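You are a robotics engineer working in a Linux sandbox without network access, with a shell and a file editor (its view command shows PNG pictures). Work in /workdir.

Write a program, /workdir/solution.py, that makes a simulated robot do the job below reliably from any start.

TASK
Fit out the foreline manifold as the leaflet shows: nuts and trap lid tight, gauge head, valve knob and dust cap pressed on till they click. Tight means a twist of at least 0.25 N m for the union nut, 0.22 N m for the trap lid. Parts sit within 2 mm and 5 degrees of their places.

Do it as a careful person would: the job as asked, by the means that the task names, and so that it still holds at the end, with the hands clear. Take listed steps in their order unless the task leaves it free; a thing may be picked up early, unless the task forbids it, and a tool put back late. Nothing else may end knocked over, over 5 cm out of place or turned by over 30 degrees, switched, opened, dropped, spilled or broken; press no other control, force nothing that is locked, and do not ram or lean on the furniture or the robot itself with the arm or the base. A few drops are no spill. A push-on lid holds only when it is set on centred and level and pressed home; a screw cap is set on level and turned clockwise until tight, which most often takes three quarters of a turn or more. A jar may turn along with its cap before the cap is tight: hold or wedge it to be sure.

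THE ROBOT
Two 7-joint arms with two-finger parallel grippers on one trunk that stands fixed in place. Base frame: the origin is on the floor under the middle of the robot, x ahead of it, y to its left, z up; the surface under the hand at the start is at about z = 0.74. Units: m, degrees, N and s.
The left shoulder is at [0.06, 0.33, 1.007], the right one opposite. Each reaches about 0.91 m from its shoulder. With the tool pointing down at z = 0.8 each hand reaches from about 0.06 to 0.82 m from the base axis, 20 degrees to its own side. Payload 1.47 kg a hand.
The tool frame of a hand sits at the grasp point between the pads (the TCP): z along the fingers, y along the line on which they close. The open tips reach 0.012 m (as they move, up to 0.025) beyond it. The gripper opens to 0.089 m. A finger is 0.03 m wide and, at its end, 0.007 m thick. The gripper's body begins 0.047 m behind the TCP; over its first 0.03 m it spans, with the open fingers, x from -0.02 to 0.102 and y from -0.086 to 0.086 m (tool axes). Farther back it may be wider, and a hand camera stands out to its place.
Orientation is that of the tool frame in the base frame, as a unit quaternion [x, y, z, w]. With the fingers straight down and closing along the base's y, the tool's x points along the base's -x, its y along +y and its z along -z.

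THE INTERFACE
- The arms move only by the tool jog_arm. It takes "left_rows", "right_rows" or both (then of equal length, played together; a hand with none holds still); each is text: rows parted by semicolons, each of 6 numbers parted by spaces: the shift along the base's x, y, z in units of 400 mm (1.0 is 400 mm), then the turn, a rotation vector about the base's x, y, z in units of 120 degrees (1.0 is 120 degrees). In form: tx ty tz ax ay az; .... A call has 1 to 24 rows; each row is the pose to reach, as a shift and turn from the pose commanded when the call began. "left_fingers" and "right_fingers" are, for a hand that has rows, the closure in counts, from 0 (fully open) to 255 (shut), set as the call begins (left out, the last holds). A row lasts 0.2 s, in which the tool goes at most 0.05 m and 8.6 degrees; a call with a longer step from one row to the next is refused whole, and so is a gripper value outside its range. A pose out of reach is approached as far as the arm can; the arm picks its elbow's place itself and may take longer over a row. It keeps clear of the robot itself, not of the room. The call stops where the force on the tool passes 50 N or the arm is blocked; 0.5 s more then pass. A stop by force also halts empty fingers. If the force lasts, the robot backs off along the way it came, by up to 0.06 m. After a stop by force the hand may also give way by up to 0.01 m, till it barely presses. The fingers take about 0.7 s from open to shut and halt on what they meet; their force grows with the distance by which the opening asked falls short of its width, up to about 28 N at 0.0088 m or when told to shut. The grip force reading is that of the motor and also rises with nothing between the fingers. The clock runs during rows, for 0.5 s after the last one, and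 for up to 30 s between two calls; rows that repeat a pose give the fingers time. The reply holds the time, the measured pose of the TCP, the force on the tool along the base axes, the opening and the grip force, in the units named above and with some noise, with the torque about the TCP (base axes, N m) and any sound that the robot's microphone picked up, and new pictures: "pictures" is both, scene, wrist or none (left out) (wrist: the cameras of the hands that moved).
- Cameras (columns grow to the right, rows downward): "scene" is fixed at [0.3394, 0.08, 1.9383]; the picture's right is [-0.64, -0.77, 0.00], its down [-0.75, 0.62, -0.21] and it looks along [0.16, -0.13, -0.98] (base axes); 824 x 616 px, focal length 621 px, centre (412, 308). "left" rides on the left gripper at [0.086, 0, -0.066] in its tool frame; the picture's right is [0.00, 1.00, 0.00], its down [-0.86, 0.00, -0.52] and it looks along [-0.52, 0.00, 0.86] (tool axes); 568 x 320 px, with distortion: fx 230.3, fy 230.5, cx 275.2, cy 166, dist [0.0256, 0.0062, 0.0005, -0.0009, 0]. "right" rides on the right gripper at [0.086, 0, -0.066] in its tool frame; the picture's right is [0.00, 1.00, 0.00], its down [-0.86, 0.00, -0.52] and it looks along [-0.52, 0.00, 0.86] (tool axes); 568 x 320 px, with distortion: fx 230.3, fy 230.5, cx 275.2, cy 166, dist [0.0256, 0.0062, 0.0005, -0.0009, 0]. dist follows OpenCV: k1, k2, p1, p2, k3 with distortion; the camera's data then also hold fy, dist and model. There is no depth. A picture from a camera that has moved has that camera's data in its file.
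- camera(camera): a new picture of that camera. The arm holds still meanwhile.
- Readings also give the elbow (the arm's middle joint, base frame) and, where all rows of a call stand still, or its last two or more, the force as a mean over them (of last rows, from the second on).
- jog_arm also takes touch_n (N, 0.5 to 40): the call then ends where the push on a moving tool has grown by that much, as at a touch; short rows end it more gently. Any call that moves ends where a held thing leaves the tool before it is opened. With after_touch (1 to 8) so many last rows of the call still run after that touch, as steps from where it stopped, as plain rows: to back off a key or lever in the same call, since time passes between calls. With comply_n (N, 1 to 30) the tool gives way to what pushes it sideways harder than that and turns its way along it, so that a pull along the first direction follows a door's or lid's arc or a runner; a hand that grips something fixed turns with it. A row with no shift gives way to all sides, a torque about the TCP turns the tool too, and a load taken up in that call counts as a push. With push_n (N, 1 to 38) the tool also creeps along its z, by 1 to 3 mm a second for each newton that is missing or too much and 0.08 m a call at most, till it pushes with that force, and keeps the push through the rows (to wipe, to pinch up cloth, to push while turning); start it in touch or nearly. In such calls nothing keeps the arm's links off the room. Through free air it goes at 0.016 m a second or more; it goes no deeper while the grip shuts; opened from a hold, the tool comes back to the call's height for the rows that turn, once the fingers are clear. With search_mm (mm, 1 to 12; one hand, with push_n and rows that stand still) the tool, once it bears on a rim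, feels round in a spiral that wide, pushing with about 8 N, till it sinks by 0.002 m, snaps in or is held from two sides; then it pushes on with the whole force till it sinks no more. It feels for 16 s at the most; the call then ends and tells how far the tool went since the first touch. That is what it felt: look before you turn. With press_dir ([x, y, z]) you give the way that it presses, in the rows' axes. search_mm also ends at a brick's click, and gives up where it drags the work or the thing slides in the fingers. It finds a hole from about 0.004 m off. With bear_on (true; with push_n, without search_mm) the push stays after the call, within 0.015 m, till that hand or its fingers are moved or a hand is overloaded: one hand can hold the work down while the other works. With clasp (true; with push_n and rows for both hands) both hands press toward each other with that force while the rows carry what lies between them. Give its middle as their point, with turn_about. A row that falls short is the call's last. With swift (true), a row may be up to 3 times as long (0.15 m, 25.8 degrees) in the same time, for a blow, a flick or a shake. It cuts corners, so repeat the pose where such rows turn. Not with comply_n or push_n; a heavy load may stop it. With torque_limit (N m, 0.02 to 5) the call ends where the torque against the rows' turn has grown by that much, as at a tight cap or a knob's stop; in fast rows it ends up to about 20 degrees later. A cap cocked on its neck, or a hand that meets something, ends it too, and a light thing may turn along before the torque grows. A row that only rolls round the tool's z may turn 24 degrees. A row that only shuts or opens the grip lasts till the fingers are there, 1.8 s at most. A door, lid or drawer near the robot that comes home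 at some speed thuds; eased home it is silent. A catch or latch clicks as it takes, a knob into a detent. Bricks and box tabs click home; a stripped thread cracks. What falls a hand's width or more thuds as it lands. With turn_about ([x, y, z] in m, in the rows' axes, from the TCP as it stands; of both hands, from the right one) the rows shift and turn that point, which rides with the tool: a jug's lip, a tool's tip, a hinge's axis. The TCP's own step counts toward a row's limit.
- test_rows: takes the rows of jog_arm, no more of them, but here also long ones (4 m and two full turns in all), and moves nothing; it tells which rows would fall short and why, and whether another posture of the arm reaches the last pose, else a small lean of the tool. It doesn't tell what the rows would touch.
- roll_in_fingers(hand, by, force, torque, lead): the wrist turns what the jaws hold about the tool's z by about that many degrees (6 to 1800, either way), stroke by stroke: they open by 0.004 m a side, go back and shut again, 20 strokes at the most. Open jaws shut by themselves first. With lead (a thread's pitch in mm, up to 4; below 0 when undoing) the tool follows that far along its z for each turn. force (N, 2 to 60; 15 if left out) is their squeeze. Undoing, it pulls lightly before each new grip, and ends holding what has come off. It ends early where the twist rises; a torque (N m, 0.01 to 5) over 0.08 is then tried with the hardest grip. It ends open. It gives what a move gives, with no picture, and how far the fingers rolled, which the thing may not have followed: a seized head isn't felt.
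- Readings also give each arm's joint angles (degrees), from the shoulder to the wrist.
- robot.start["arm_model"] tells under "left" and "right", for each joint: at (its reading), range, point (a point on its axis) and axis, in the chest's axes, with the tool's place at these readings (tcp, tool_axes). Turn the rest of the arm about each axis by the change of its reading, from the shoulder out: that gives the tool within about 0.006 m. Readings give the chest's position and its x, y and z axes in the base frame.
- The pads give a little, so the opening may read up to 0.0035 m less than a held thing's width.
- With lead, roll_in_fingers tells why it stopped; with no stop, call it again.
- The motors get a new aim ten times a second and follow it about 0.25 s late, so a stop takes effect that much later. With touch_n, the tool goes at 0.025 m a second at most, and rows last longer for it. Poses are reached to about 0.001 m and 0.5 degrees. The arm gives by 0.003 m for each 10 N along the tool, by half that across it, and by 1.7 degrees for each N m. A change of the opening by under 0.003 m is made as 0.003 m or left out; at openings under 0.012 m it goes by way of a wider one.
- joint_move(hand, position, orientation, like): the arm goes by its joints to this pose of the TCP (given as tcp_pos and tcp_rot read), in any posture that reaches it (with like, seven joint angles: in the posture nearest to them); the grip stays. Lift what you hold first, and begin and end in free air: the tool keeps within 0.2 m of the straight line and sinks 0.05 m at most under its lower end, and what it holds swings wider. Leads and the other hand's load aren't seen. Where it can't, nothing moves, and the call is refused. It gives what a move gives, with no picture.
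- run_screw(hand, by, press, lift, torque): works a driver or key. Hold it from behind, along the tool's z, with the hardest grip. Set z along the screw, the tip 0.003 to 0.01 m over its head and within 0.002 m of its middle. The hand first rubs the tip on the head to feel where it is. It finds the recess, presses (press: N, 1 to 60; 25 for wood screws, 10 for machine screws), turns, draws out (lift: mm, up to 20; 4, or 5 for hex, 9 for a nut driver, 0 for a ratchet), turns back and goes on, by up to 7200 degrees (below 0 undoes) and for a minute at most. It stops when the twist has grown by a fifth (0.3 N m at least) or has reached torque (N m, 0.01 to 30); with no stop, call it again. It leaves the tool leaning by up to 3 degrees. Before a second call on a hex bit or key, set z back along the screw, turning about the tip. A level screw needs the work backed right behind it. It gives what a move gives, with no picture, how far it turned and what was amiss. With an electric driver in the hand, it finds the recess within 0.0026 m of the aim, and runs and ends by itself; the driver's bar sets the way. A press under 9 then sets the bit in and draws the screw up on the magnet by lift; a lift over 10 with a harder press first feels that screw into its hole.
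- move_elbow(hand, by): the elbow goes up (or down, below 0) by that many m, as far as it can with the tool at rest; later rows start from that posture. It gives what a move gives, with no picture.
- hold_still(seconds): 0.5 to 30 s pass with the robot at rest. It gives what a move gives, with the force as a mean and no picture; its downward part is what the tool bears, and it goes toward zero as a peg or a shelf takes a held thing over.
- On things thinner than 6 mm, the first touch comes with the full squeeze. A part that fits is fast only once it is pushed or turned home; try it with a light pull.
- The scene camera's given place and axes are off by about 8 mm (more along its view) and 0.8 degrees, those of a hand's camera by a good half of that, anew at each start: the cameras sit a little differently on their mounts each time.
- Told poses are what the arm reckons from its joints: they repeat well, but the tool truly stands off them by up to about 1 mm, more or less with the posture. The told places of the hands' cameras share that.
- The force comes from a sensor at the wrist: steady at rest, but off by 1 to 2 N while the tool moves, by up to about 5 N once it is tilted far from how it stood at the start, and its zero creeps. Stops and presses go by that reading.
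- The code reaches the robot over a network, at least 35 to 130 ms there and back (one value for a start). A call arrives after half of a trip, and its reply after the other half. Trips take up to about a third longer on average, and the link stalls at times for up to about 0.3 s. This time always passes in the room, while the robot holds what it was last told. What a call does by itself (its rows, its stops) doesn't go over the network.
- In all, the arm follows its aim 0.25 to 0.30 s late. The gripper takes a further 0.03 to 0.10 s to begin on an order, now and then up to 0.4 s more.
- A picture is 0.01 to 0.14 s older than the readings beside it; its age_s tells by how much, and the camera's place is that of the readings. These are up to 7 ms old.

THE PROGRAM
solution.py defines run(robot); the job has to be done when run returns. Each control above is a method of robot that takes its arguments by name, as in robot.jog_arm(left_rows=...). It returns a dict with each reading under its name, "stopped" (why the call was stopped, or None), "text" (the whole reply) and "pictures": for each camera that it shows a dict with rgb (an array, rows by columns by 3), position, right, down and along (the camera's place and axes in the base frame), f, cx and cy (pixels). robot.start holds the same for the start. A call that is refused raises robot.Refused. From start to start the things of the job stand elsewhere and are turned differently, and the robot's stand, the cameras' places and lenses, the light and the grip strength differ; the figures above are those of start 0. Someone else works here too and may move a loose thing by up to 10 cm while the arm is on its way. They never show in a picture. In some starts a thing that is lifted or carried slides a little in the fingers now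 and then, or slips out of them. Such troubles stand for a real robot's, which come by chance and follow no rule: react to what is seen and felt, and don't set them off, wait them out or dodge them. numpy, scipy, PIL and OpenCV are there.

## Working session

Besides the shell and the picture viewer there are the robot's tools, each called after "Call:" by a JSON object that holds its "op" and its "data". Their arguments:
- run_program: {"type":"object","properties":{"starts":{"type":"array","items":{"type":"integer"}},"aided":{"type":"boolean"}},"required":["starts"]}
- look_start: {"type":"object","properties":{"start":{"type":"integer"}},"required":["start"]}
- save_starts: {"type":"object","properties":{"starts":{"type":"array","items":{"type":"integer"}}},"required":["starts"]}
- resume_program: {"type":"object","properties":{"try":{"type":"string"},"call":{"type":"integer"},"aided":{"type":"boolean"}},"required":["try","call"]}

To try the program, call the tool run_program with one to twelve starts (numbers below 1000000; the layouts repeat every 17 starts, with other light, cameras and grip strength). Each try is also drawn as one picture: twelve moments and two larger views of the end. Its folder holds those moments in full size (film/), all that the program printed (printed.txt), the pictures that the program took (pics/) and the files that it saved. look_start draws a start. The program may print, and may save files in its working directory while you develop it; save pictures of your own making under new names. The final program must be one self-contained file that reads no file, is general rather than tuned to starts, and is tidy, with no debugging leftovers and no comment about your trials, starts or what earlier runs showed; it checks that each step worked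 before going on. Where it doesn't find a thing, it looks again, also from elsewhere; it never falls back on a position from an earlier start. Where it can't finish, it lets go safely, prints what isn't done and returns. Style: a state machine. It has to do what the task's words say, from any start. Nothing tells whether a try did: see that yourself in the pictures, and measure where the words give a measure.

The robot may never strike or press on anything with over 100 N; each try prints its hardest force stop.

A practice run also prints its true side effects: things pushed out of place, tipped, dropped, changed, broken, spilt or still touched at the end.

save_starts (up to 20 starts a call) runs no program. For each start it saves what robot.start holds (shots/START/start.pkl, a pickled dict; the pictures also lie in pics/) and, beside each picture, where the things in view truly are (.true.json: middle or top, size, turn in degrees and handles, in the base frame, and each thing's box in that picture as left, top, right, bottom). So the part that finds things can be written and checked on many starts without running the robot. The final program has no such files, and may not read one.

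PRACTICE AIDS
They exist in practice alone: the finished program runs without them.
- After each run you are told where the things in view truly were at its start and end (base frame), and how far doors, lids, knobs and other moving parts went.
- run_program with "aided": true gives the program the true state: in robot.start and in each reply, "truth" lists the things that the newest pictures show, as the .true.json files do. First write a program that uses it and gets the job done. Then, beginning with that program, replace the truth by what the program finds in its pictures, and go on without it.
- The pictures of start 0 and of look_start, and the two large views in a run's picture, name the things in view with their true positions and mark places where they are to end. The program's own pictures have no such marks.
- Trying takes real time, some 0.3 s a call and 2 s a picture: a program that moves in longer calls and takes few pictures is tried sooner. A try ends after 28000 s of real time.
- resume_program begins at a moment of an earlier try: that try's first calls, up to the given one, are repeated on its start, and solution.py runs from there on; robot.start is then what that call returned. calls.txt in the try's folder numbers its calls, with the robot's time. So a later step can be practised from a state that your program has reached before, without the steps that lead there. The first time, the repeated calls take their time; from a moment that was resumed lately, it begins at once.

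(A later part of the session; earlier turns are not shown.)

```bash
cd /workdir/dev; wc -l src/*; cat src/a_head.py src/b_shapes.py
```

```text
    45 src/a_head.py
   327 src/b_shapes.py
   173 src/c_view.py
   336 src/d_find.py
   266 src/e_arm.py
   307 src/f_plan.py
   819 src/g_job.py
  2273 total
"""Fits out the foreline manifold in the order of its leaflet.

Every part is a solid of revolution. One model of each serves to find it in a
picture, to measure it on the bench, in the fingers or on its port, and to keep
the hand clear of it. A state machine takes the parts one at a time.
Lengths are in metres and angles in degrees unless a comment says otherwise.
"""
import itertools
from dataclasses import dataclass, field, replace
from functools import cached_property, lru_cache

import cv2
import numpy as np
from scipy import ndimage
from scipy.optimize import least_squares
from scipy.spatial import ConvexHull
from scipy.spatial.transform import Rotation

MM = 0.001
UP = np.array([0.0, 0.0, 1.0])
BENCH = 0.74


def unit(v):
    v = np.asarray(v, float)
    return v / np.maximum(np.linalg.norm(v, axis=-1, keepdims=True), 1e-12)


def heading(angle):
    return np.array([np.cos(np.radians(angle)), np.sin(np.radians(angle))])


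def bearing(v):
    return float(np.degrees(np.arctan2(v[1], v[0])))


def wrap(angle):
    return (angle + 180.0) % 360.0 - 180.0


def apart(a, b):
    """Level distance between two points."""
    return float(np.hypot(a[0] - b[0], a[1] - b[1]))


# ---------------------------------------------------------------- shapes

# Each finish has two shades: that of faces which look up, and that of the others.
# A shade is a lightness, a warmth and a greenness against the bench top.
FINISHES = {
    "steel": ((0.26, 0.11, 0.01), (-0.25, 0.03, 0.00)),
    "rim": ((0.08, 0.08, 0.00), (-0.47, 0.02, 0.00)),
    "white": ((0.19, 0.20, 0.03), (-0.15, 0.19, 0.03)),
    "slate": ((-0.50, 0.03, 0.00), (-0.75, 0.00, 0.00)),
    "black": ((-0.70, 0.00, 0.00), (-0.78, 0.00, 0.00)),
    "brass": ((0.06, 1.13, 0.43), (-0.32, 1.22, 0.33)),
    "orange": ((-0.19, 1.74, -0.08), (-0.55, 1.13, -0.30)),
    "red": ((-0.24, 1.44, -0.99), (-0.61, 0.81, -0.59)),
    "green": ((-0.30, -0.16, 0.77), (-0.68, -0.11, 0.46)),
    "blue": ((-0.16, -1.50, -0.16), (-0.66, -0.71, -0.21)),
}
SHADES = np.array(list(FINISHES.values())).reshape(-1, 3)


class Shape:
    """A solid of revolution, given by its outline of (radius, height, finish) in mm.

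    The outline runs outward along the bottom, up the side and inward over the
    top. Each finish is that of the face which begins at its corner.
    """
    CELL = 0.25 * MM

    def __init__(self, outline):
        self.corners = np.array([c[:2] for c in outline], float) * MM
        self.finishes = [c[2] for c in outline]
        self.runs = np.roll(self.corners, -1, 0) - self.corners
        self.normals = unit(self.runs[:, ::-1] * [1, -1])
        self.radius, self.height = self.corners.max(0)
        self.wall = self.corners[self.corners[:, 0] > 0.85 * self.radius, 1].max()
        self.real = self.corners[:, 0] + np.roll(self.corners[:, 0], -1) > 0
        cells = np.round(self.corners / self.CELL).astype(np.int32)
        self.solid = np.zeros(cells.max(0)[::-1] + 3, np.uint8)
        cv2.fillPoly(self.solid, [cells + [0, 1]], 1)
        self.solid = cv2.erode(self.solid, np.ones((3, 3), np.uint8))

    @cached_property
    def centre(self):
        """The height of its centre of mass."""
        weight = self.solid @ np.arange(self.solid.shape[1])
        return np.average(np.arange(len(weight)), weights=weight) * self.CELL

    @cached_property
    def rests(self):
        """The leans, other than upright, at which it can lie on a level top."""
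        both = np.concatenate([self.corners, self.corners * [-1, 1]]) - [0, self.centre]
        hull, leans = both[ConvexHull(both).vertices], []
        for corner, run in zip(hull, np.roll(hull, -1, 0) - hull):
            length = np.linalg.norm(run)
            if length > 0.01 and -2 * MM < -corner @ run / length < length + 2 * MM:
                leans.append(round(bearing(run)) % 360)
        return sorted(lean for lean in leans if 0 < lean <= 180)

    def falls_to(self, lean):
        """The lean at which it comes to rest when it is let go on the bench at another."""
        cos, sin = heading(lean)
        radius, height = self.corners[(self.corners @ [sin, -cos]).argmax()]
        sense = 1 if (self.centre - height) * sin > radius * cos else -1
        return min([0, *self.rests], key=lambda rest: abs(rest - lean) + 360 * ((rest - lean) * sense < -3))

    def radius_at(self, heights):
        """Its greatest radius within 2 mm of each of these heights."""
        radii = (self.solid * np.arange(self.solid.shape[1])).max(1) * self.CELL
        radii = ndimage.maximum_filter1d(np.pad(radii, 10), 17)
        return np.interp(heights / self.CELL + 11, np.arange(len(radii)), radii)

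    def hides(self, points, eye):
        """Which points (in the shape's frame) it hides from the eye."""
        rays = unit(eye - points)
        nearest = ((UP * self.height / 2 - points) * rays).sum(1)
        span = np.hypot(self.radius, self.height / 2)
        steps = np.maximum(nearest[:, None] + np.arange(-span, span, 0.7 * MM), 0.6 * MM)
        way = points[:, None] + rays[:, None] * steps[..., None]
        col = np.round(np.hypot(way[..., 0], way[..., 1]) / self.CELL).astype(int)
        row = np.round(way[..., 2] / self.CELL).astype(int) + 1
        rows, cols = self.solid.shape
        return self.solid[row.clip(0, rows - 1), col.clip(0, cols - 1)].any(1)

    @staticmethod
    def _swept(section, turn):
        return np.stack([section[..., 0] * np.cos(turn), section[..., 0] * np.sin(turn),
                         section[..., 1] + 0 * turn], -1)

    def faces(self, eye, step, up):
        """Points on the faces that the eye sees, with their shades and apparent areas."""
        points, areas, finishes, upward = [], [], [], []
        for i in np.flatnonzero(self.real):
            length = np.linalg.norm(self.runs[i])
            bands = max(1, round(length / step))
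            for band in range(bands):
                at = self.corners[i] + self.runs[i] * (band + 0.5) / bands
                count = max(3, round(2 * np.pi * at[0] / step))
                turn = (np.arange(count) + 0.5 * band) * 2 * np.pi / count
                ring = self._swept(at, turn)
                facing = (self._swept(self.normals[i], turn) * unit(eye - ring)).sum(1)
                points.append(ring)
                areas.append(facing * length / bands * 2 * np.pi * at[0] / count)
                finishes += [list(FINISHES).index(self.finishes[i])] * count
                upward.append(self._swept(self.normals[i], turn) @ up > 0.5)
        points, areas = np.concatenate(points), np.concatenate(areas)
        shades = 2 * np.array(finishes) + ~np.concatenate(upward)
        keep = np.flatnonzero(areas > 0)
        keep = keep[~self.hides(points[keep], eye)]
        return points[keep], shades[keep], areas[keep]

    def edges(self, eye, step):
        """Points and directions of the creases and outlines that the eye sees."""
        points, tangents = [], []
        for i, corner in enumerate(self.corners):
            if corner[0] > 0:
                count = max(10, round(2 * np.pi * corner[0] / step))
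                turn = np.arange(count) * 2 * np.pi / count
                ring = self._swept(corner, turn)
                before, after = ((self._swept(self.normals[k], turn) * (eye - ring)).sum(1) > 0
                                 for k in (i - 1, i))
                sharp = (self.normals[i - 1] @ self.normals[i] < 0.3
                         or self.finishes[i - 1] != self.finishes[i])
                keep = (before != after) | (before & after & sharp)
                points.append(ring[keep])
                tangents.append(np.stack([-np.sin(turn), np.cos(turn), 0 * turn], 1)[keep])
            if self.runs[i, 1] > 3 * MM and corner[0] < np.hypot(eye[0], eye[1]):
                count = max(1, round(self.runs[i, 1] / step))
                wall = corner + np.outer((np.arange(count) + 0.5) / count, self.runs[i])
                graze = np.arccos(corner[0] / np.hypot(eye[0], eye[1]))
                for side in (-graze, graze):
                    points.append(self._swept(wall, np.arctan2(eye[1], eye[0]) + side))
                    tangents.append(np.tile(UP, (count, 1)))
        points, tangents = np.concatenate(points), np.concatenate(tangents)
        keep = ~self.hides(points, eye)
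        return points[keep], tangents[keep]


def centring_ring(bore, spigot, outside):
    turns = np.radians(np.linspace(-110, 110, 7))
    rubber = [(outside - 3 + 3 * np.cos(t), 5.5 + 3 * np.sin(t), "black") for t in turns]
    return Shape([(bore, 0, "rim"), (spigot, 0, "rim")] + rubber[:-1]
                 + [rubber[-1][:2] + ("rim",), (spigot, 10.6, "rim"), (bore, 10.6, "rim")])


def fitting(finish, *upper):
    return Shape([(0, 3, finish), (13.5, 3, finish), (13.5, 0, finish), (19.8, 0, finish),
                  (19.8, 5.5, finish)] + list(upper))


SHAPES = {
    "drying cartridge": Shape([(0, 0, "orange"), (19.3, 0, "orange"), (19.3, 28.5, "orange"),
                               (6.4, 28.5, "orange"), (6.4, 46.3, "steel"), (0, 46.3, "steel")]),
    "small ring": centring_ring(10.4, 12.8, 17.4),
    "large ring": centring_ring(17.2, 19.5, 24.2),
    "gauge tube": fitting("steel", (11.9, 5.5, "steel"), (11.9, 40.5, "steel"), (7.5, 40.5, "black"),
                          (7.5, 51.3, "black"), (0, 51.3, "black")),
    "valve housing": fitting("brass", (11.9, 5.5, "brass"), (11.9, 35.5, "brass"),
                             (3.9, 35.5, "brass"), (3.9, 45.7, "steel"), (0, 45.7, "steel")),
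    "blanking stopper": fitting("black", (9.8, 5.5, "black"), (9.8, 31, "black"), (0, 31, "black")),
    "hose nozzle": fitting("white", (11.9, 5.5, "white"), (11.9, 29, "white"), (6.7, 29, "white"),
                           (6.7, 51, "white"), (4.2, 51, "slate"), (0, 51, "slate")),
    "union nut": Shape([(22.5, 0, "blue"), (25.9, 0, "blue"), (25.9, 24, "blue"), (14, 24, "blue"),
                        (14, 19, "blue"), (22.5, 19, "blue")]),
    "trap lid": Shape([(0, 21, "steel"), (25.5, 21, "steel"), (25.5, 0, "steel"), (28.8, 0, "steel"),
                       (28.8, 25.5, "steel"), (16.9, 25.5, "steel"), (16.9, 40.3, "steel"),
                       (0, 40.3, "steel")]),
    "gauge head": Shape([(0, 12, "black"), (8.5, 12, "black"), (8.5, 0, "green"), (19.6, 0, "green"),
                         (19.6, 36, "green"), (14.7, 36, "black"), (3.2, 36, "white"),
                         (0, 36, "white")]),
    "valve knob": Shape([(0, 10, "black"), (4.5, 10, "black"), (4.5, 0, "slate"), (17, 0, "slate"),
                         (17, 15, "slate"), (0, 15, "slate")]),
    "dust cap": Shape([(0, 20, "red"), (7.5, 20, "red"), (7.5, 0, "red"), (10.3, 0, "red"),
                       (10.3, 22.6, "red"), (0, 22.6, "red")]),
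    "port": Shape([(0, 0, "steel"), (21.3, 0, "steel"), (21.3, 14.5, "steel"), (13.4, 14.5, "black"),
                   (13.4, 1, "black"), (0, 1, "black")]),
    "trap": Shape([(0, 0, "steel"), (24.3, 0, "steel"), (24.3, 34, "steel"), (20.5, 34, "steel"),
                   (20.5, 1, "steel"), (0, 1, "steel")]),
}


@dataclass(eq=False)
class Body:
    """A shape at a place: the middle of its bottom, and the way that its top points."""
    kind: str
    base: np.ndarray
    axis: np.ndarray = field(default_factory=UP.copy)

    @property
    def shape(self):
        return SHAPES[self.kind]

    @property
    def frame(self):
        across = unit(np.cross([0.36, 0.48, 0.8], self.axis))
        return np.column_stack([across, np.cross(self.axis, across), self.axis])

    @property
    def middle(self):
        return self.base + self.axis * self.shape.height / 2

    @property
    def lean(self):
        return float(np.degrees(np.arccos(np.clip(self.axis[2], -1, 1))))

    @property
    def upright(self):
        return self.lean < 45

    @property
    def lying(self):
        return 45 <= self.lean < 170

    @property
    def top(self):
        return self.base[2] + self.extent(UP)

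    @property
    def foot(self):
        """The point under its middle, at the level of its lowest point."""
        return np.append(self.middle[:2], self.base[2] - self.extent(-UP))

    @property
    def spread(self):
        """How far it reaches from its middle, seen from above."""
        return float(np.hypot(self.shape.radius, self.shape.height / 2 * np.hypot(*self.axis[:2])))

    def extent(self, way):
        """How far it reaches from the middle of its bottom along a direction."""
        along = float(self.axis @ way)
        return float((self.shape.corners @ [np.sqrt(max(0.0, 1 - along ** 2)), along]).max())

    def local(self, points):
        return (points - self.base) @ self.frame

    def moved(self, shift, turn=(0, 0, 0)):
        """A copy, shifted and turned (in radians) about its middle."""
        axis = Rotation.from_rotvec(turn).apply(self.axis)
        return Body(self.kind, self.middle + shift - axis * self.shape.height / 2, axis)

    def hides(self, points, eye):
        return self.shape.hides(self.local(points), self.local(eye))

    def faces(self, eye, step):
        points, shades, areas = self.shape.faces(self.local(eye), step, UP @ self.frame)
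        return points @ self.frame.T + self.base, shades, areas

    def edges(self, eye, step):
        points, tangents = self.shape.edges(self.local(eye), step)
        return points @ self.frame.T + self.base, tangents @ self.frame.T


def resting(kind, spot, lean=0.0, toward=0.0):
    """A part that rests on a spot with its top leaning toward a bearing."""
    height, across = heading(lean)
    body = Body(kind, np.zeros(3), np.append(across * heading(toward), height))
    return body.moved(spot - body.foot)


def settled(body):
    """A part as it comes to rest on the bench when it is let go like this."""
    return resting(body.kind, np.append(body.middle[:2], BENCH), body.shape.falls_to(body.lean),
                   bearing(body.axis))


@dataclass
class Block:
    """A box between two corners, given in a frame of its own."""
    origin: np.ndarray
    axes: np.ndarray
    low: tuple
    high: tuple

    def hides(self, points, eye):
        start, rays = (eye - self.origin) @ self.axes, (points - eye) @ self.axes
        enter, leave = 0.0, 1.0
        for k in range(3):
            rate = 1 / np.where(np.abs(rays[..., k]) < 1e-9, 1e-9, rays[..., k])
            one, other = (self.low[k] - start[k]) * rate, (self.high[k] - start[k]) * rate
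            enter = np.maximum(enter, np.minimum(one, other))
            leave = np.minimum(leave, np.maximum(one, other))
        return enter < leave

    def skin(self, step):
        """Points all over its surface."""
        lines = [np.linspace(a, b, int((b - a) / step) + 2) for a, b in zip(self.low, self.high)]
        grid = np.stack(np.meshgrid(*lines), -1).reshape(-1, 3)
        outer = ((grid == self.low) | (grid == self.high)).any(1)
        return grid[outer] @ self.axes.T + self.origin


def box_round(body, margin=2 * MM):
    wide = body.shape.radius + margin
    return Block(body.base, body.frame, (-wide, -wide, -margin), (wide, wide, body.shape.height + margin))


def box_between(one, other, half):
    along = unit(other - one)
    return Block(one, Body("port", one, along).frame, (-half, -half, -half),
                 (half, half, np.linalg.norm(other - one) + half))


def tip_reach(opening):
    """How far the finger tips reach beyond the TCP: the fingers swing on 55 mm links."""
    return float(np.sqrt(0.055 ** 2 - (opening / 2 - 0.009) ** 2) - 0.030)


def finger_blocks(position, axes, opening, margin=0.0):
    pad, tip, blocks = opening / 2, tip_reach(opening), []
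    for wide, thick, near, far in ((0.015, 0.008, 0.0, 0.014), (0.015, 0.015, 0.012, 0.044),
                                   (0.018, 0.033, 0.042, 0.062), (0.020, 0.042, 0.059, 0.110)):
        for inner, outer in ((pad, pad + thick), (-pad - thick, -pad)):
            blocks.append(Block(position, axes, (-wide - margin, inner - margin, tip - far),
                                (wide + margin, outer + margin, tip - near + margin)))
    return blocks


@lru_cache(maxsize=None)
def hand_skin(opening):
    """Points on the fingers, the gripper's body, its camera and the wrist, in the tool's frame."""
    here = np.zeros(3), np.eye(3)
    rest = [Block(*here, (-0.038, -0.056, -0.170), (0.038, 0.056, -0.078)),
            Block(*here, (0.060, -0.024, -0.077), (0.102, 0.024, -0.047)),
            Block(*here, (0.030, -0.024, -0.125), (0.120, 0.024, -0.077)),
            Block(*here, (-0.055, -0.055, -0.280), (0.055, 0.055, -0.170))]
    return np.concatenate([block.skin(7 * MM) for block in finger_blocks(*here, opening)]
                          + [block.skin(14 * MM) for block in rest])
```

```bash
cd /workdir/dev; cat src/e_arm.py
```

```text
# ---------------------------------------------------------------- the arms

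STILL = (np.zeros(3), np.zeros(3))
CAMERA = np.array([0.0864, 0.0, -0.0656])


class Trouble(Exception):
    """A step did not go as it should."""


class Dropped(Trouble):
    """The part has left the fingers."""


@dataclass(eq=False)
class Pose:
    """A place of the TCP. The yaw is the bearing of the camera; the fingers tilt toward it."""
    position: np.ndarray
    yaw: float
    tilt: float = 0.0

    @property
    def axes(self):
        return Rotation.from_euler("yz", [-self.tilt, self.yaw], degrees=True).as_matrix() * [1, -1, -1]

    def shifted(self, shift):
        return replace(self, position=self.position + shift)

    def at_height(self, height):
        return self.shifted(UP * (height - self.position[2]))

    def carry(self, points):
        return points @ self.axes.T + self.position

    def holding(self, load):
        return Body(load.kind, self.carry(load.base), self.axes @ load.axis)


class Arm:
    """One arm with its gripper and camera. Its twist is the yaw against the way the arm points."""
    STRETCH, WRIST_BACK, WRIST_ASIDE = 0.636, 0.247, 0.076

    def __init__(self, robot, side, readings):
        model = robot.start["arm_model"][side]
        self.robot, self.side, self.readings = robot, side, readings
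        self.shoulder = np.add(readings["chest position"], model["point"][1])
        self.shoulder_sense = np.sign(model["axis"][0][2])
        self.wrist_sense = -np.sign(np.dot(model["axis"][6], model["tool_axes"][2]))
        self.correction = np.zeros(6)
        self.rims = {}
        self.load, self.load_width = None, 0.0
        self.clicked = self.parked = False

    def read(self, name):
        return np.array(self.readings[f"{self.side}_{name}"], float)

    @property
    def position(self):
        return self.read("tcp_pos")

    @property
    def axes(self):
        return Rotation.from_quat(self.read("tcp_rot")).as_matrix()

    @property
    def pose(self):
        camera = self.axes[:, 0]
        tilt = float(np.degrees(np.arcsin(camera[2])))
        return Pose(self.position, bearing(camera), tilt if abs(tilt) > 2 else 0.0)

    @property
    def opening(self):
        return float(self.read("grip_width"))

    @property
    def wrist_angle(self):
        return float(self.wrist_sense * self.read("joint angles")[6])

    @property
    def contorted(self):
        """Whether the shoulder or the wrist has turned over: the told poses are then off by millimetres."""
        _, lift, roll, _, forearm_roll = np.abs(self.read("joint angles")[:5])
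        return (roll > 65 and lift > 22) or forearm_roll > 130

    @property
    def held(self):
        """The part in the fingers, in the base frame."""
        return Body(self.load.kind, self.position + self.axes @ self.load.base, self.axes @ self.load.axis)

    def take_up(self, body):
        self.load = Body(body.kind, (body.base - self.position) @ self.axes, body.axis @ self.axes)
        self.load_width = self.opening

    def aim(self, point):
        return bearing(point - self.shoulder)

    def twist(self, pose):
        return wrap(pose.yaw - self.aim(pose.position))

    def stretch(self, pose):
        """How far from the shoulder the wrist is at this pose."""
        along = pose.axes[:, 2]
        back = self.shoulder - pose.position + along * self.WRIST_BACK
        return float(np.hypot(back @ along, np.linalg.norm(np.cross(back, along)) - self.WRIST_ASIDE))

    def reaches(self, pose):
        """Whether the arm reaches a pose in its plain posture: the more the tool tilts, the less it may twist."""
        wrist = pose.position - self.WRIST_BACK * pose.axes[:, 2]
        return (apart(wrist, self.shoulder) > 0.19 and self.stretch(pose) < self.STRETCH
                and abs(self.twist(pose)) <= np.interp(abs(pose.tilt), (10, 30, 45, 62), (150, 135, 80, 45)))

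    def lifts_from(self, pose):
        return self.reaches(pose) and self.reaches(pose.shifted(UP * 0.08))

    def within_reach(self, point, twist):
        """The upright pose nearest to a point that the arm reaches."""
        aim, radius = self.aim(point), max(apart(point, self.shoulder), 0.25)
        while True:
            pose = Pose(np.append(self.shoulder[:2] + heading(aim) * radius, point[2]), aim + twist)
            if self.stretch(pose) < self.STRETCH - 0.01:
                return pose
            radius -= 0.01

    def forearm(self, pose):
        """Points under the forearm, as low as it can hang at this pose."""
        wrist = pose.position - self.WRIST_BACK * pose.axes[:, 2]
        line = wrist + np.outer(np.linspace(0, 0.5, 12), self.shoulder - wrist)
        side = np.append(heading(self.aim(wrist) + 90), 0)
        return np.concatenate([line - UP * 0.075 + side * k for k in (-0.045, 0, 0.045)])

    def blocks(self):
        """Boxes round the whole arm."""
        elbow, wrist = self.read("elbow"), self.position - 0.26 * self.axes[:, 2]
        return [box_between(self.shoulder - 0.2 * UP, self.shoulder, 0.07),
                box_between(self.shoulder, elbow, 0.08), box_between(elbow, wrist, 0.1),
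                Block(self.position, self.axes, (-0.06, -0.095, -0.3), (0.125, 0.095, 0.03))]

    def look(self):
        self.send([STILL], pictures="wrist")
        picture = dict(self.readings["pictures"][self.side], position=self.position + self.axes @ CAMERA)
        return View(picture, self.correction, finger_blocks(self.position, self.axes, self.opening, 1.2 * MM))

    def note(self, reply):
        self.readings.update(reply)
        self.clicked |= any(line.startswith("heard") and ("snap" in line or "click" in line)
                            for line in reply["text"].splitlines())
        if self.load and (self.opening < self.load_width / 2 or "left the tool" in (reply["stopped"] or "")):
            raise Dropped(f"the {self.load.kind} left the fingers")
        return reply["stopped"]

    def send(self, steps, opening=None, **options):
        """Runs rows of a shift and a rotation vector from here; returns why they stopped, if they did."""
        rows = "; ".join(" ".join(f"{v:.6f}" for v in (*np.divide(shift, 0.4), *np.divide(turn, 120)))
                         for shift, turn in steps)
        options[f"{self.side}_rows"] = rows
        if opening is not None:
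            options[f"{self.side}_fingers"] = int(np.clip(round((0.0887 - opening) / 0.000349), 0, 255))
        return self.note(self.robot.jog_arm(**options))

    def step_to(self, pose):
        turn = Rotation.from_matrix(pose.axes @ self.axes.T).as_rotvec(degrees=True)
        return pose.position - self.position, turn

    def set_fingers(self, opening):
        self.send([STILL], opening)

    def let_go(self, opening):
        self.load = None
        self.set_fingers(opening)

    def slide(self, pose, pace=0.04, **options):
        """Goes straight to a pose nearby, by `pace` a row; returns why it stopped, if it did."""
        shift, turn = self.step_to(pose)
        count = max(int(np.linalg.norm(shift) / pace), int(np.linalg.norm(turn) / 8)) + 1
        shares = np.linspace(0, 1, min(count, 23) + 1)[1:].tolist() + [1.0] * (pace > 5 * MM)
        return self.send([(shift * share, turn * share) for share in shares], **options)

    def go(self, pose, pace=0.04, **options):
        stopped = self.slide(pose, pace, **options)
        if stopped:
            raise Trouble(f"the {self.side} hand was stopped: {stopped}")

    def path(self, start, goal, shares):
        """Poses along a straight way that bends round the shoulder and keeps the wrist off its stops."""
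        first = self.twist(start)
        first += 360 * round((self.wrist_angle - first) / 360)
        poses = []
        for share in shares:
            position = start.position + share * (goal.position - start.position)
            least = min(0.24, apart(start.position, self.shoulder), apart(goal.position, self.shoulder))
            radius = max(apart(position, self.shoulder), least)
            position[:2] = self.shoulder[:2] + heading(self.aim(position)) * radius
            yaw = self.aim(position) + first + share * (self.twist(goal) - first)
            poses.append(Pose(position, yaw, start.tilt + share * (goal.tilt - start.tilt)))
        return poses

    def swing(self, goal, opening=None):
        """Goes along the path to a pose, in free air."""
        start, shares = self.pose, np.linspace(0, 1, 120)
        fine = self.path(start, goal, shares)
        effort = np.cumsum([0] + [max(np.linalg.norm(b.position - a.position) / 0.04,
                                      np.hypot(wrap(b.yaw - a.yaw), b.tilt - a.tilt) / 7) + 1e-6
                                  for a, b in zip(fine, fine[1:])])
        poses = self.path(start, goal, np.interp(np.linspace(0, effort[-1], int(effort[-1]) + 2)[1:], effort, shares))
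        for first in range(0, len(poses), 22):
            stage = poses[first:first + 22]
            stopped = self.send([self.step_to(pose) for pose in stage + stage[-1:]], opening)
            shift, turn = self.step_to(stage[-1])
            if stopped or np.linalg.norm(shift) > 6 * MM or np.linalg.norm(turn) > 4:
                raise Trouble(f"the {self.side} hand did not get there: {stopped or 'out of reach'}")

    def lofty(self, pose):
        """A pose high over the bench that has the aim and the twist of another."""
        aim = self.aim(pose.position)
        return Pose(self.shoulder + np.append(0.47 * heading(aim), 0.04), aim + self.twist(pose))

    def jump(self, pose):
        """Goes by its joints from one high pose to another, and ends with its links in one upright plane."""
        like = [self.shoulder_sense * self.aim(pose.position), 0, 0, 110, 0, 75, self.wrist_sense * self.twist(pose)]
        self.note(self.robot.joint_move(hand=self.side, position=pose.position.tolist(), like=like,
                                        orientation=Rotation.from_matrix(pose.axes).as_quat().tolist()))
        dev("JUMP", self.side, self.read("joint angles"), (self.position - pose.position).round(4))  #dev

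    def raise_elbow(self):
        """Brings the elbow back over the line from the shoulder to the wrist, if it has swung aside."""
        wrist = self.position - self.WRIST_BACK * self.axes[:, 2]
        aside = (self.read("elbow") - self.shoulder)[:2] @ heading(self.aim(wrist) + 90)
        if abs(aside) > 0.11:
            self.note(self.robot.move_elbow(hand=self.side, by=0.2))
            dev("ELBOW", round(aside, 3), self.read("elbow"), self.read("joint angles"), round((self.read("elbow") - self.shoulder)[:2] @ heading(self.aim(wrist) + 90), 3))  #dev

    def roll(self, angle, pace=22.0, sink=0.0, **options):
        """Turns the tool about its own axis; a positive angle is anticlockwise from above."""
        axis, count = -self.axes[:, 2], min(24, int(abs(angle) / pace) + 1)
        return self.send([(-axis * sink * k / count, axis * angle * k / count)
                          for k in range(1, count + 1)], **options)

    def feel_down(self, pose, beyond=3 * MM):
        """Comes down on something that should be touched at this pose; returns whether it was."""
        if self.position[2] > pose.position[2] + 4.5 * MM:
            if self.slide(pose.shifted(UP * 3.5 * MM), 5 * MM, touch_n=4):
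                return True
        return bool(self.slide(pose.shifted(-UP * beyond), MM, touch_n=3))

    def push(self, pose, limit, enough=lambda force: False):
        """Pushes from a light touch down toward a pose, giving way sideways; then eases off.

        It ends at a limit of force, or at a force that is enough. Returns the height that the TCP got to.
        """
        wound, calm = np.zeros(3), self.read("wrist_force")
        for _ in range(60):
            before, force = self.position, self.read("wrist_force") - calm
            shift, turn = self.step_to(pose)
            dev("PUSH", force.round(1), (shift * 1e3).round(1), (wound * 1e3).round(1), self.clicked)  #dev
            if force[2] > limit or shift[2] > -0.3 * MM or wound[2] < -0.035 or enough(force[2]):
                break
            shift = np.append((0.6 * shift[:2] + 0.12 * MM * force[:2]).clip(-MM, MM), -1.5 * MM)
            if self.send([(shift, turn / 2)]):
                wound = np.zeros(3)
                break
            wound += shift - (self.position - before)
        height = float(self.position[2])
        self.send([(-wound * share, np.zeros(3)) for share in (0.33, 0.67, 1, 1)])
        return height
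```

```bash
cd /workdir/dev; cat src/f_plan.py
```

```text
# ---------------------------------------------------------------- grips and free ways

@dataclass(frozen=True)
class Hold:
    """The band by which a part is taken: its width, and its lower and upper edge over the part's bottom."""
    width: float
    low: float
    high: float


HOLDS = {kind: Hold(*np.multiply(band, MM)) for kind, band in {
    "drying cartridge": (12.7, 36.5, 46), "small ring": (34.7, 2.5, 8), "large ring": (48.0, 2.5, 8),
    "gauge tube": (23.8, 12, 40), "valve housing": (23.8, 12, 35), "blanking stopper": (19.6, 10, 31),
    "hose nozzle": (23.7, 10, 29), "union nut": (51.0, 7, 24), "trap lid": (57.4, 7, 25),
    "gauge head": (39.1, 10, 36), "valve knob": (34.0, 3, 15), "dust cap": (20.5, 5, 22)}.items()}
PAD = 0.015
HOVER = 0.062


def tip_drop(opening, tilt):
    """How far under the TCP the lowest corner of a finger is."""
    across, along = heading(tilt)
    return tip_reach(opening) * across + PAD * abs(along)


def grip_pose(body, yaw, tilt):
    """The pose in which the shut fingers hold an upright part by its band."""
    hold, (cos, sin) = HOLDS[body.kind], heading(tilt)
    behind = min(PAD * cos, 0.25 * (hold.high - hold.low) * cos / max(sin, 1e-6))
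    low = hold.low - (MM if tilt else 0)
    corner = body.base + np.append(-behind * heading(yaw), low)
    pose = Pose(corner, yaw, tilt)
    return pose.shifted(pose.axes @ [PAD, 0, -tip_reach(hold.width)])


@lru_cache(maxsize=None)
def pinch(kind, lean, tilts):
    """How an upset part is held well at both tilts of the tool: its place in the tool's frame, and its width.

    The lean, at the first tilt, is toward the camera. The pads stay off the bench and off a flange.
    """
    shape, (cos, sin), best = SHAPES[kind], heading(lean), (3 * MM, None)
    frames = [Pose(np.zeros(3), 0.0, tilt).axes for tilt in tilts]
    part = Body(kind, np.zeros(3), np.array([sin, 0, cos]) @ frames[0])
    shifts = np.stack(np.meshgrid(np.arange(-20, 21), 0, np.arange(-25, 9)), -1).reshape(-1, 1, 3) * MM
    for (radius, low), (_, length) in zip(shape.corners, shape.runs):
        if length < 5 * MM:
            continue
        tip = UP * tip_reach(2 * radius)
        finger = Block(tip, np.eye(3), (-PAD, 0, -0.05), (PAD, 1e-6, 0)).skin(4 * MM)
        wall = np.outer(np.linspace(low, low + length, 25), part.axis)
        bases = tip + shifts - wall[12]
        along = (finger - bases) @ part.axis
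        aside, wider = np.linalg.norm(np.cross(finger - bases, part.axis), axis=2), shape.radius_at(along)
        flange = ((wider > radius + MM) & (aside < wider)).any(1)
        over = np.min([((finger - bases) @ frame[2]).min(1) + part.extent(-frame[2]) for frame in frames], 0)
        line = bases + wall - tip
        depth = np.minimum(PAD - np.abs(line[..., 0]), -line[..., 2]).clip(0, 5 * MM).mean(1) / (5 * MM)
        worth = depth * length + 0.3 * np.minimum(over, 5 * MM) - 0.02 * np.abs(shifts[:, 0, 0])
        worth[flange | (over < 2 * MM)] = 0
        if worth.max() > best[0]:
            best = worth.max(), (Body(kind, bases[worth.argmax(), 0], part.axis), 2 * radius)
    return best[1]


def setting_pose(load, spot, yaw, tilt):
    """The pose in which a part in the fingers rests on a spot."""
    pose = Pose(np.zeros(3), yaw, tilt)
    return pose.shifted(spot - pose.holding(load).foot)


def skin_of(opening, load=None):
    """Points on the hand and on the part in it, in the tool's frame."""
    points = hand_skin(round(opening, 3))
    if load is None:
        return points
    rings = [circle(load.shape.radius, 16) + UP * z for z in (0, load.shape.height)]
    return np.concatenate([points, np.concatenate(rings) @ load.frame.T + load.base])


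class Terrain:
    """What the hand has to keep clear of. Beyond the work area low things may stand unseen."""

    def __init__(self, manifold, leaflet, area, bodies):
        self.manifold, self.leaflet, self.area = manifold, leaflet, area
        posts = []
        for body in bodies:
            shape = body.shape
            if not body.upright:
                posts.append((*body.middle[:2], body.spread, body.top))
                continue
            upper = shape.corners[shape.corners[:, 1] > shape.wall, 0].max(initial=0.0)
            posts += [(*body.base[:2], shape.radius, body.base[2] + shape.wall),
                      (*body.base[:2], upper, body.base[2] + shape.height)]
        self.posts = np.array(posts)
        self.screens = manifold.blocks()[:1] + [box_round(body, 0) for body in bodies if body.top > BENCH + 0.04]

    def clearance(self, points):
        """The least distance from any of the points to anything but the bench itself."""
        points = points[points[:, 2] < BENCH + 0.3]
        if not len(points):
            return 1.0
        sheet = (points - self.leaflet.origin) @ self.leaflet.axes
        gaps = [np.max([-sheet[:, 0], np.abs(sheet[:, 1]) - Leaflet.HALF,
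                        points[:, 2] - BENCH - 0.27], 0).min() - 4 * MM]
        points = points[points[:, 2] < BENCH + 0.16]
        if len(points):
            for block in self.manifold.blocks():
                local = (points - block.origin) @ block.axes
                outside = np.maximum(np.maximum(block.low - local, local - block.high), 0)
                gaps.append(np.linalg.norm(outside, axis=1).min())
            within = 0.09 - (points[:, :2] @ self.area[:, :2].T + self.area[:, 2]).max(1)
            gaps.append(np.maximum(np.maximum(within, points[:, 2] - BENCH - 0.11), 6 * MM).min())
            near = ((self.posts[:, :2] > points[:, :2].min(0) - 0.06)
                    & (self.posts[:, :2] < points[:, :2].max(0) + 0.06)).all(1)
            for x, y, radius, top in self.posts[near]:
                low = points[points[:, 2] < top + 0.03]
                aside = np.maximum(np.hypot(low[:, 0] - x, low[:, 1] - y) - radius, 0)
                gaps.append(np.hypot(aside, np.maximum(low[:, 2] - top, 0)).min(initial=1.0))
        return float(min(gaps))


@dataclass(eq=False)
class Grip:
    """A way for an arm to take a part off the bench. To turn it over, it sets it down at a later tilt."""
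    arm: Arm
    body: Body
    pose: Pose
    width: float
    later_tilt: float = 0.0
    opening: float = 0.0
    clearance: float = 0.0
    cost: float = 0.0

    @property
    def above(self):
        """The pose over it with the finger tips higher than any loose part."""
        return self.pose.at_height(BENCH + HOVER + tip_drop(self.opening, self.pose.tilt))

    @property
    def low_down(self):
        """Whether the tips come so near the bench that they feel for it first."""
        return not self.body.upright or HOLDS[self.body.kind].low < 0.02


def hidden_share(body, pose, terrain):
    """How much of a part the manifold hides from the camera of a hand at this pose."""
    points = body.middle + np.concatenate([circle(body.shape.radius, 8) + UP * z * body.shape.height
                                           for z in (-0.4, 0.2)])
    return float(np.any([block.hides(points, pose.carry(CAMERA)) for block in terrain.screens], 0).mean())


def hand_clearance(arm, pose, skin, terrain):
    return terrain.clearance(np.concatenate([pose.carry(skin), arm.forearm(pose)]))


def try_grip(arm, body, terrain, yaw, tilt, later_tilt):
    """The best grip at this yaw and tilt, or None where the arm cannot make one."""
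    if body.upright:
        plain = Grip(arm, body, grip_pose(body, yaw, tilt), HOLDS[body.kind].width, later_tilt)
    else:
        lean = round(body.lean) * (1 if body.axis[:2] @ heading(yaw) >= 0 else -1)
        held, pose = pinch(body.kind, lean, (tilt, later_tilt)), Pose(body.base, yaw, tilt)
        if held is None:
            return None
        plain = Grip(arm, body, pose.shifted(-pose.axes @ held[0].base), held[1], later_tilt)
    if not arm.lifts_from(plain.pose):
        return None
    wide, found = 2 * body.shape.radius if plain.low_down else plain.width, []
    asides = (0, 7 * MM, -7 * MM) if tilt == 0 and not body.lying else (0,)
    for aside, play in itertools.product(asides, (0.016, 0.009)):
        grip = replace(plain, pose=plain.pose.shifted(plain.pose.axes[:, 0] * aside), opening=wide + play)
        lowest = grip.pose.at_height(BENCH + tip_drop(grip.opening, tilt)) if grip.low_down else grip.pose
        grip.clearance = hand_clearance(arm, lowest, skin_of(grip.opening), terrain)
        if grip.clearance > 2.5 * MM:
            grip.cost = (60 * MM / min(grip.clearance, 0.016) + abs(tilt) * (0.3 if tilt == later_tilt else 0.05)
                         + max(abs(arm.twist(grip.pose)) - 110, 0) / 12 + abs(wrap(yaw - arm.pose.yaw)) / 120
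                         + 1.5 * (play < 0.012) + 5 * bool(aside))
            found.append(grip)
        if grip.clearance > 8 * MM:
            break
    return min(found, key=lambda grip: grip.cost, default=None)


def grip_yaws(arm, body, step):
    if body.lying:
        return bearing(body.axis) + np.array([0, 180])
    return arm.aim(body.middle) + np.arange(-140, 141, step)


def grips(arm, body, terrain, tilts):
    """The ways to take a part at the least tilt that allows a good one, the best first."""
    found = []
    for tilt in tilts:
        found += filter(None, (try_grip(arm, body, terrain, yaw, tilt, tilt) for yaw in grip_yaws(arm, body, 10)))
        if any(grip.clearance > 8 * MM for grip in found):
            break
    return sorted(found, key=lambda grip: grip.cost)


def turning_grips(arm, body, terrain):
    """The ways to take an upset part so that a change of the hand's tilt turns it toward upright."""
    found = []
    for yaw, low, high in itertools.product(grip_yaws(arm, body, 20), (0, -15, -30), (45, 62)):
        lean = abs(round(body.lean) - high + low)
        rest = body.shape.falls_to(lean)
        if rest < body.lean - 30 and all(body.shape.falls_to(abs(lean + off)) == rest for off in (-8, 8)):
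            backward = body.lying and body.axis[:2] @ heading(yaw) < 0
            grip = try_grip(arm, body, terrain, yaw, *((high, low) if backward else (low, high)))
            if grip:
                grip.cost += abs(lean - rest) / 5
                found.append(grip)
    return sorted(found, key=lambda grip: grip.cost)


def landings(arm, spot, tilt, opening, terrain, least):
    """The poses at a tilt in which an arm can set its load on a spot."""
    for twist in (0, 40, -40, 75, -75, 120, -120):
        pose = setting_pose(arm.load, spot, arm.aim(spot) + twist, tilt)
        if arm.lifts_from(pose) and hand_clearance(arm, pose, skin_of(opening, arm.load), terrain) > least:
            yield pose


def viewpoints(grip, terrain):
    """Poses from which to look at a part before taking it, the best first.

    The camera measures best across its view, and the fingers centre the part along the other
    way. So a part that is to go straight to its port is best seen from the side.
    """
    arm, found = grip.arm, []
    over = Pose(grip.body.foot + UP * (HOVER + tip_reach(grip.opening)), grip.pose.yaw)
    for turn, rise in itertools.product((90, -90, 0, 45, -45), (0, 0.03, 0.06)):
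        pose = replace(over, yaw=over.yaw + turn).shifted(UP * rise)
        if (arm.reaches(pose.shifted(UP * 0.02)) and turn not in [entry[1] for entry in found]
                and terrain.clearance(pose.carry(skin_of(grip.opening))) > 8 * MM):
            askew = abs(turn) / 90 if grip.body.lying else 1 - abs(turn) / 90
            found.append((3 * askew + 30 * rise + 10 * hidden_share(grip.body, pose, terrain)
                          + abs(arm.twist(pose) - arm.wrist_angle) / 200, turn, pose))
    return [entry[2] for entry in sorted(found, key=lambda entry: entry[0])[:2]] + [grip.above]


def cross_over(arm, goal, terrain, opening=None):
    """Takes the hand up as far as need be, and across to over a pose."""
    start = arm.pose
    skin = skin_of(max(arm.opening, opening or 0.0), arm.load)
    skin = skin[skin[:, 2] > (-0.13 if max(start.tilt, goal.tilt) < 30 else -0.3)]
    count = int(apart(start.position, goal.position) / 0.015 + abs(arm.twist(goal) - arm.wrist_angle) / 8
                + abs(goal.tilt - start.tilt) / 8) + 2
    way = np.concatenate([pose.at_height(0.0).carry(skin)
                          for pose in arm.path(start, goal, np.linspace(0, 1, count))])
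    height = max(BENCH + 0.06 - way[:, 2].min(), min(start.position[2], goal.position[2]))
    while terrain.clearance(way + UP * height) < (0.016 if arm.load else 0.01) and height < BENCH + 0.33:
        height += 0.008
    if start.position[2] < height - 2 * MM:
        arm.go(start.at_height(height))
    arm.swing(goal.at_height(max(height, goal.position[2])), opening)


def travel(arm, goal, terrain, opening=None):
    """Takes the hand to a pose in free air, in the arm's plain posture."""
    if not arm.parked and not arm.contorted:
        cross_over(arm, goal, terrain, opening)
    if arm.parked or arm.contorted:
        if not arm.parked:
            cross_over(arm, arm.lofty(arm.pose), terrain)
        arm.jump(arm.lofty(goal))
        arm.parked = False
        cross_over(arm, goal, terrain, opening)
    arm.raise_elbow()
    if np.linalg.norm(arm.position - goal.position) > 2 * MM:
        arm.go(goal, 0.03)


# ---------------------------------------------------------------- camera calibration

def bore_marks(view, manifold, search):
    """Where the middles of the small ports' rims show in a view."""
    marks = []
    for port in SMALL_PORTS:
        socket = manifold.socket(port)
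        rim = socket.base + UP * socket.shape.height
        if view.sees(rim + circle(0.015, 8)).all() and view.pixel_size(rim) < 2.6 * MM:
            body, quality = fit_edges(view, socket, LEVEL * 3 * MM, search)
            if quality > 0.3:
                marks.append((view, port, view.project(body.base + UP * body.shape.height)))
    return marks


def adjust(marks, manifold, camera_doubt, manifold_doubt):
    """The camera's correction and the manifold's place that agree best with the marks."""
    doubts = np.concatenate([np.repeat(camera_doubt, 3), manifold_doubt])

    def solution(x):
        values = x * doubts
        return values[:6], Manifold(manifold.origin + values[6:9], manifold.angle + values[9])

    def misses(x):
        correction, placed = solution(x)
        for view in {mark[0] for mark in marks}:
            view.correct(correction)
        return np.concatenate([(view.project(placed.at(0, PORTS[port], RIM)) - pixel) / 0.4
                               for view, port, pixel in marks] + [x])

    x = least_squares(misses, np.zeros(10), loss="soft_l1", f_scale=2.0).x
    return (*solution(x), 0.4 * float(np.median(np.abs(misses(x)[:-10]))) if marks else np.inf)
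```

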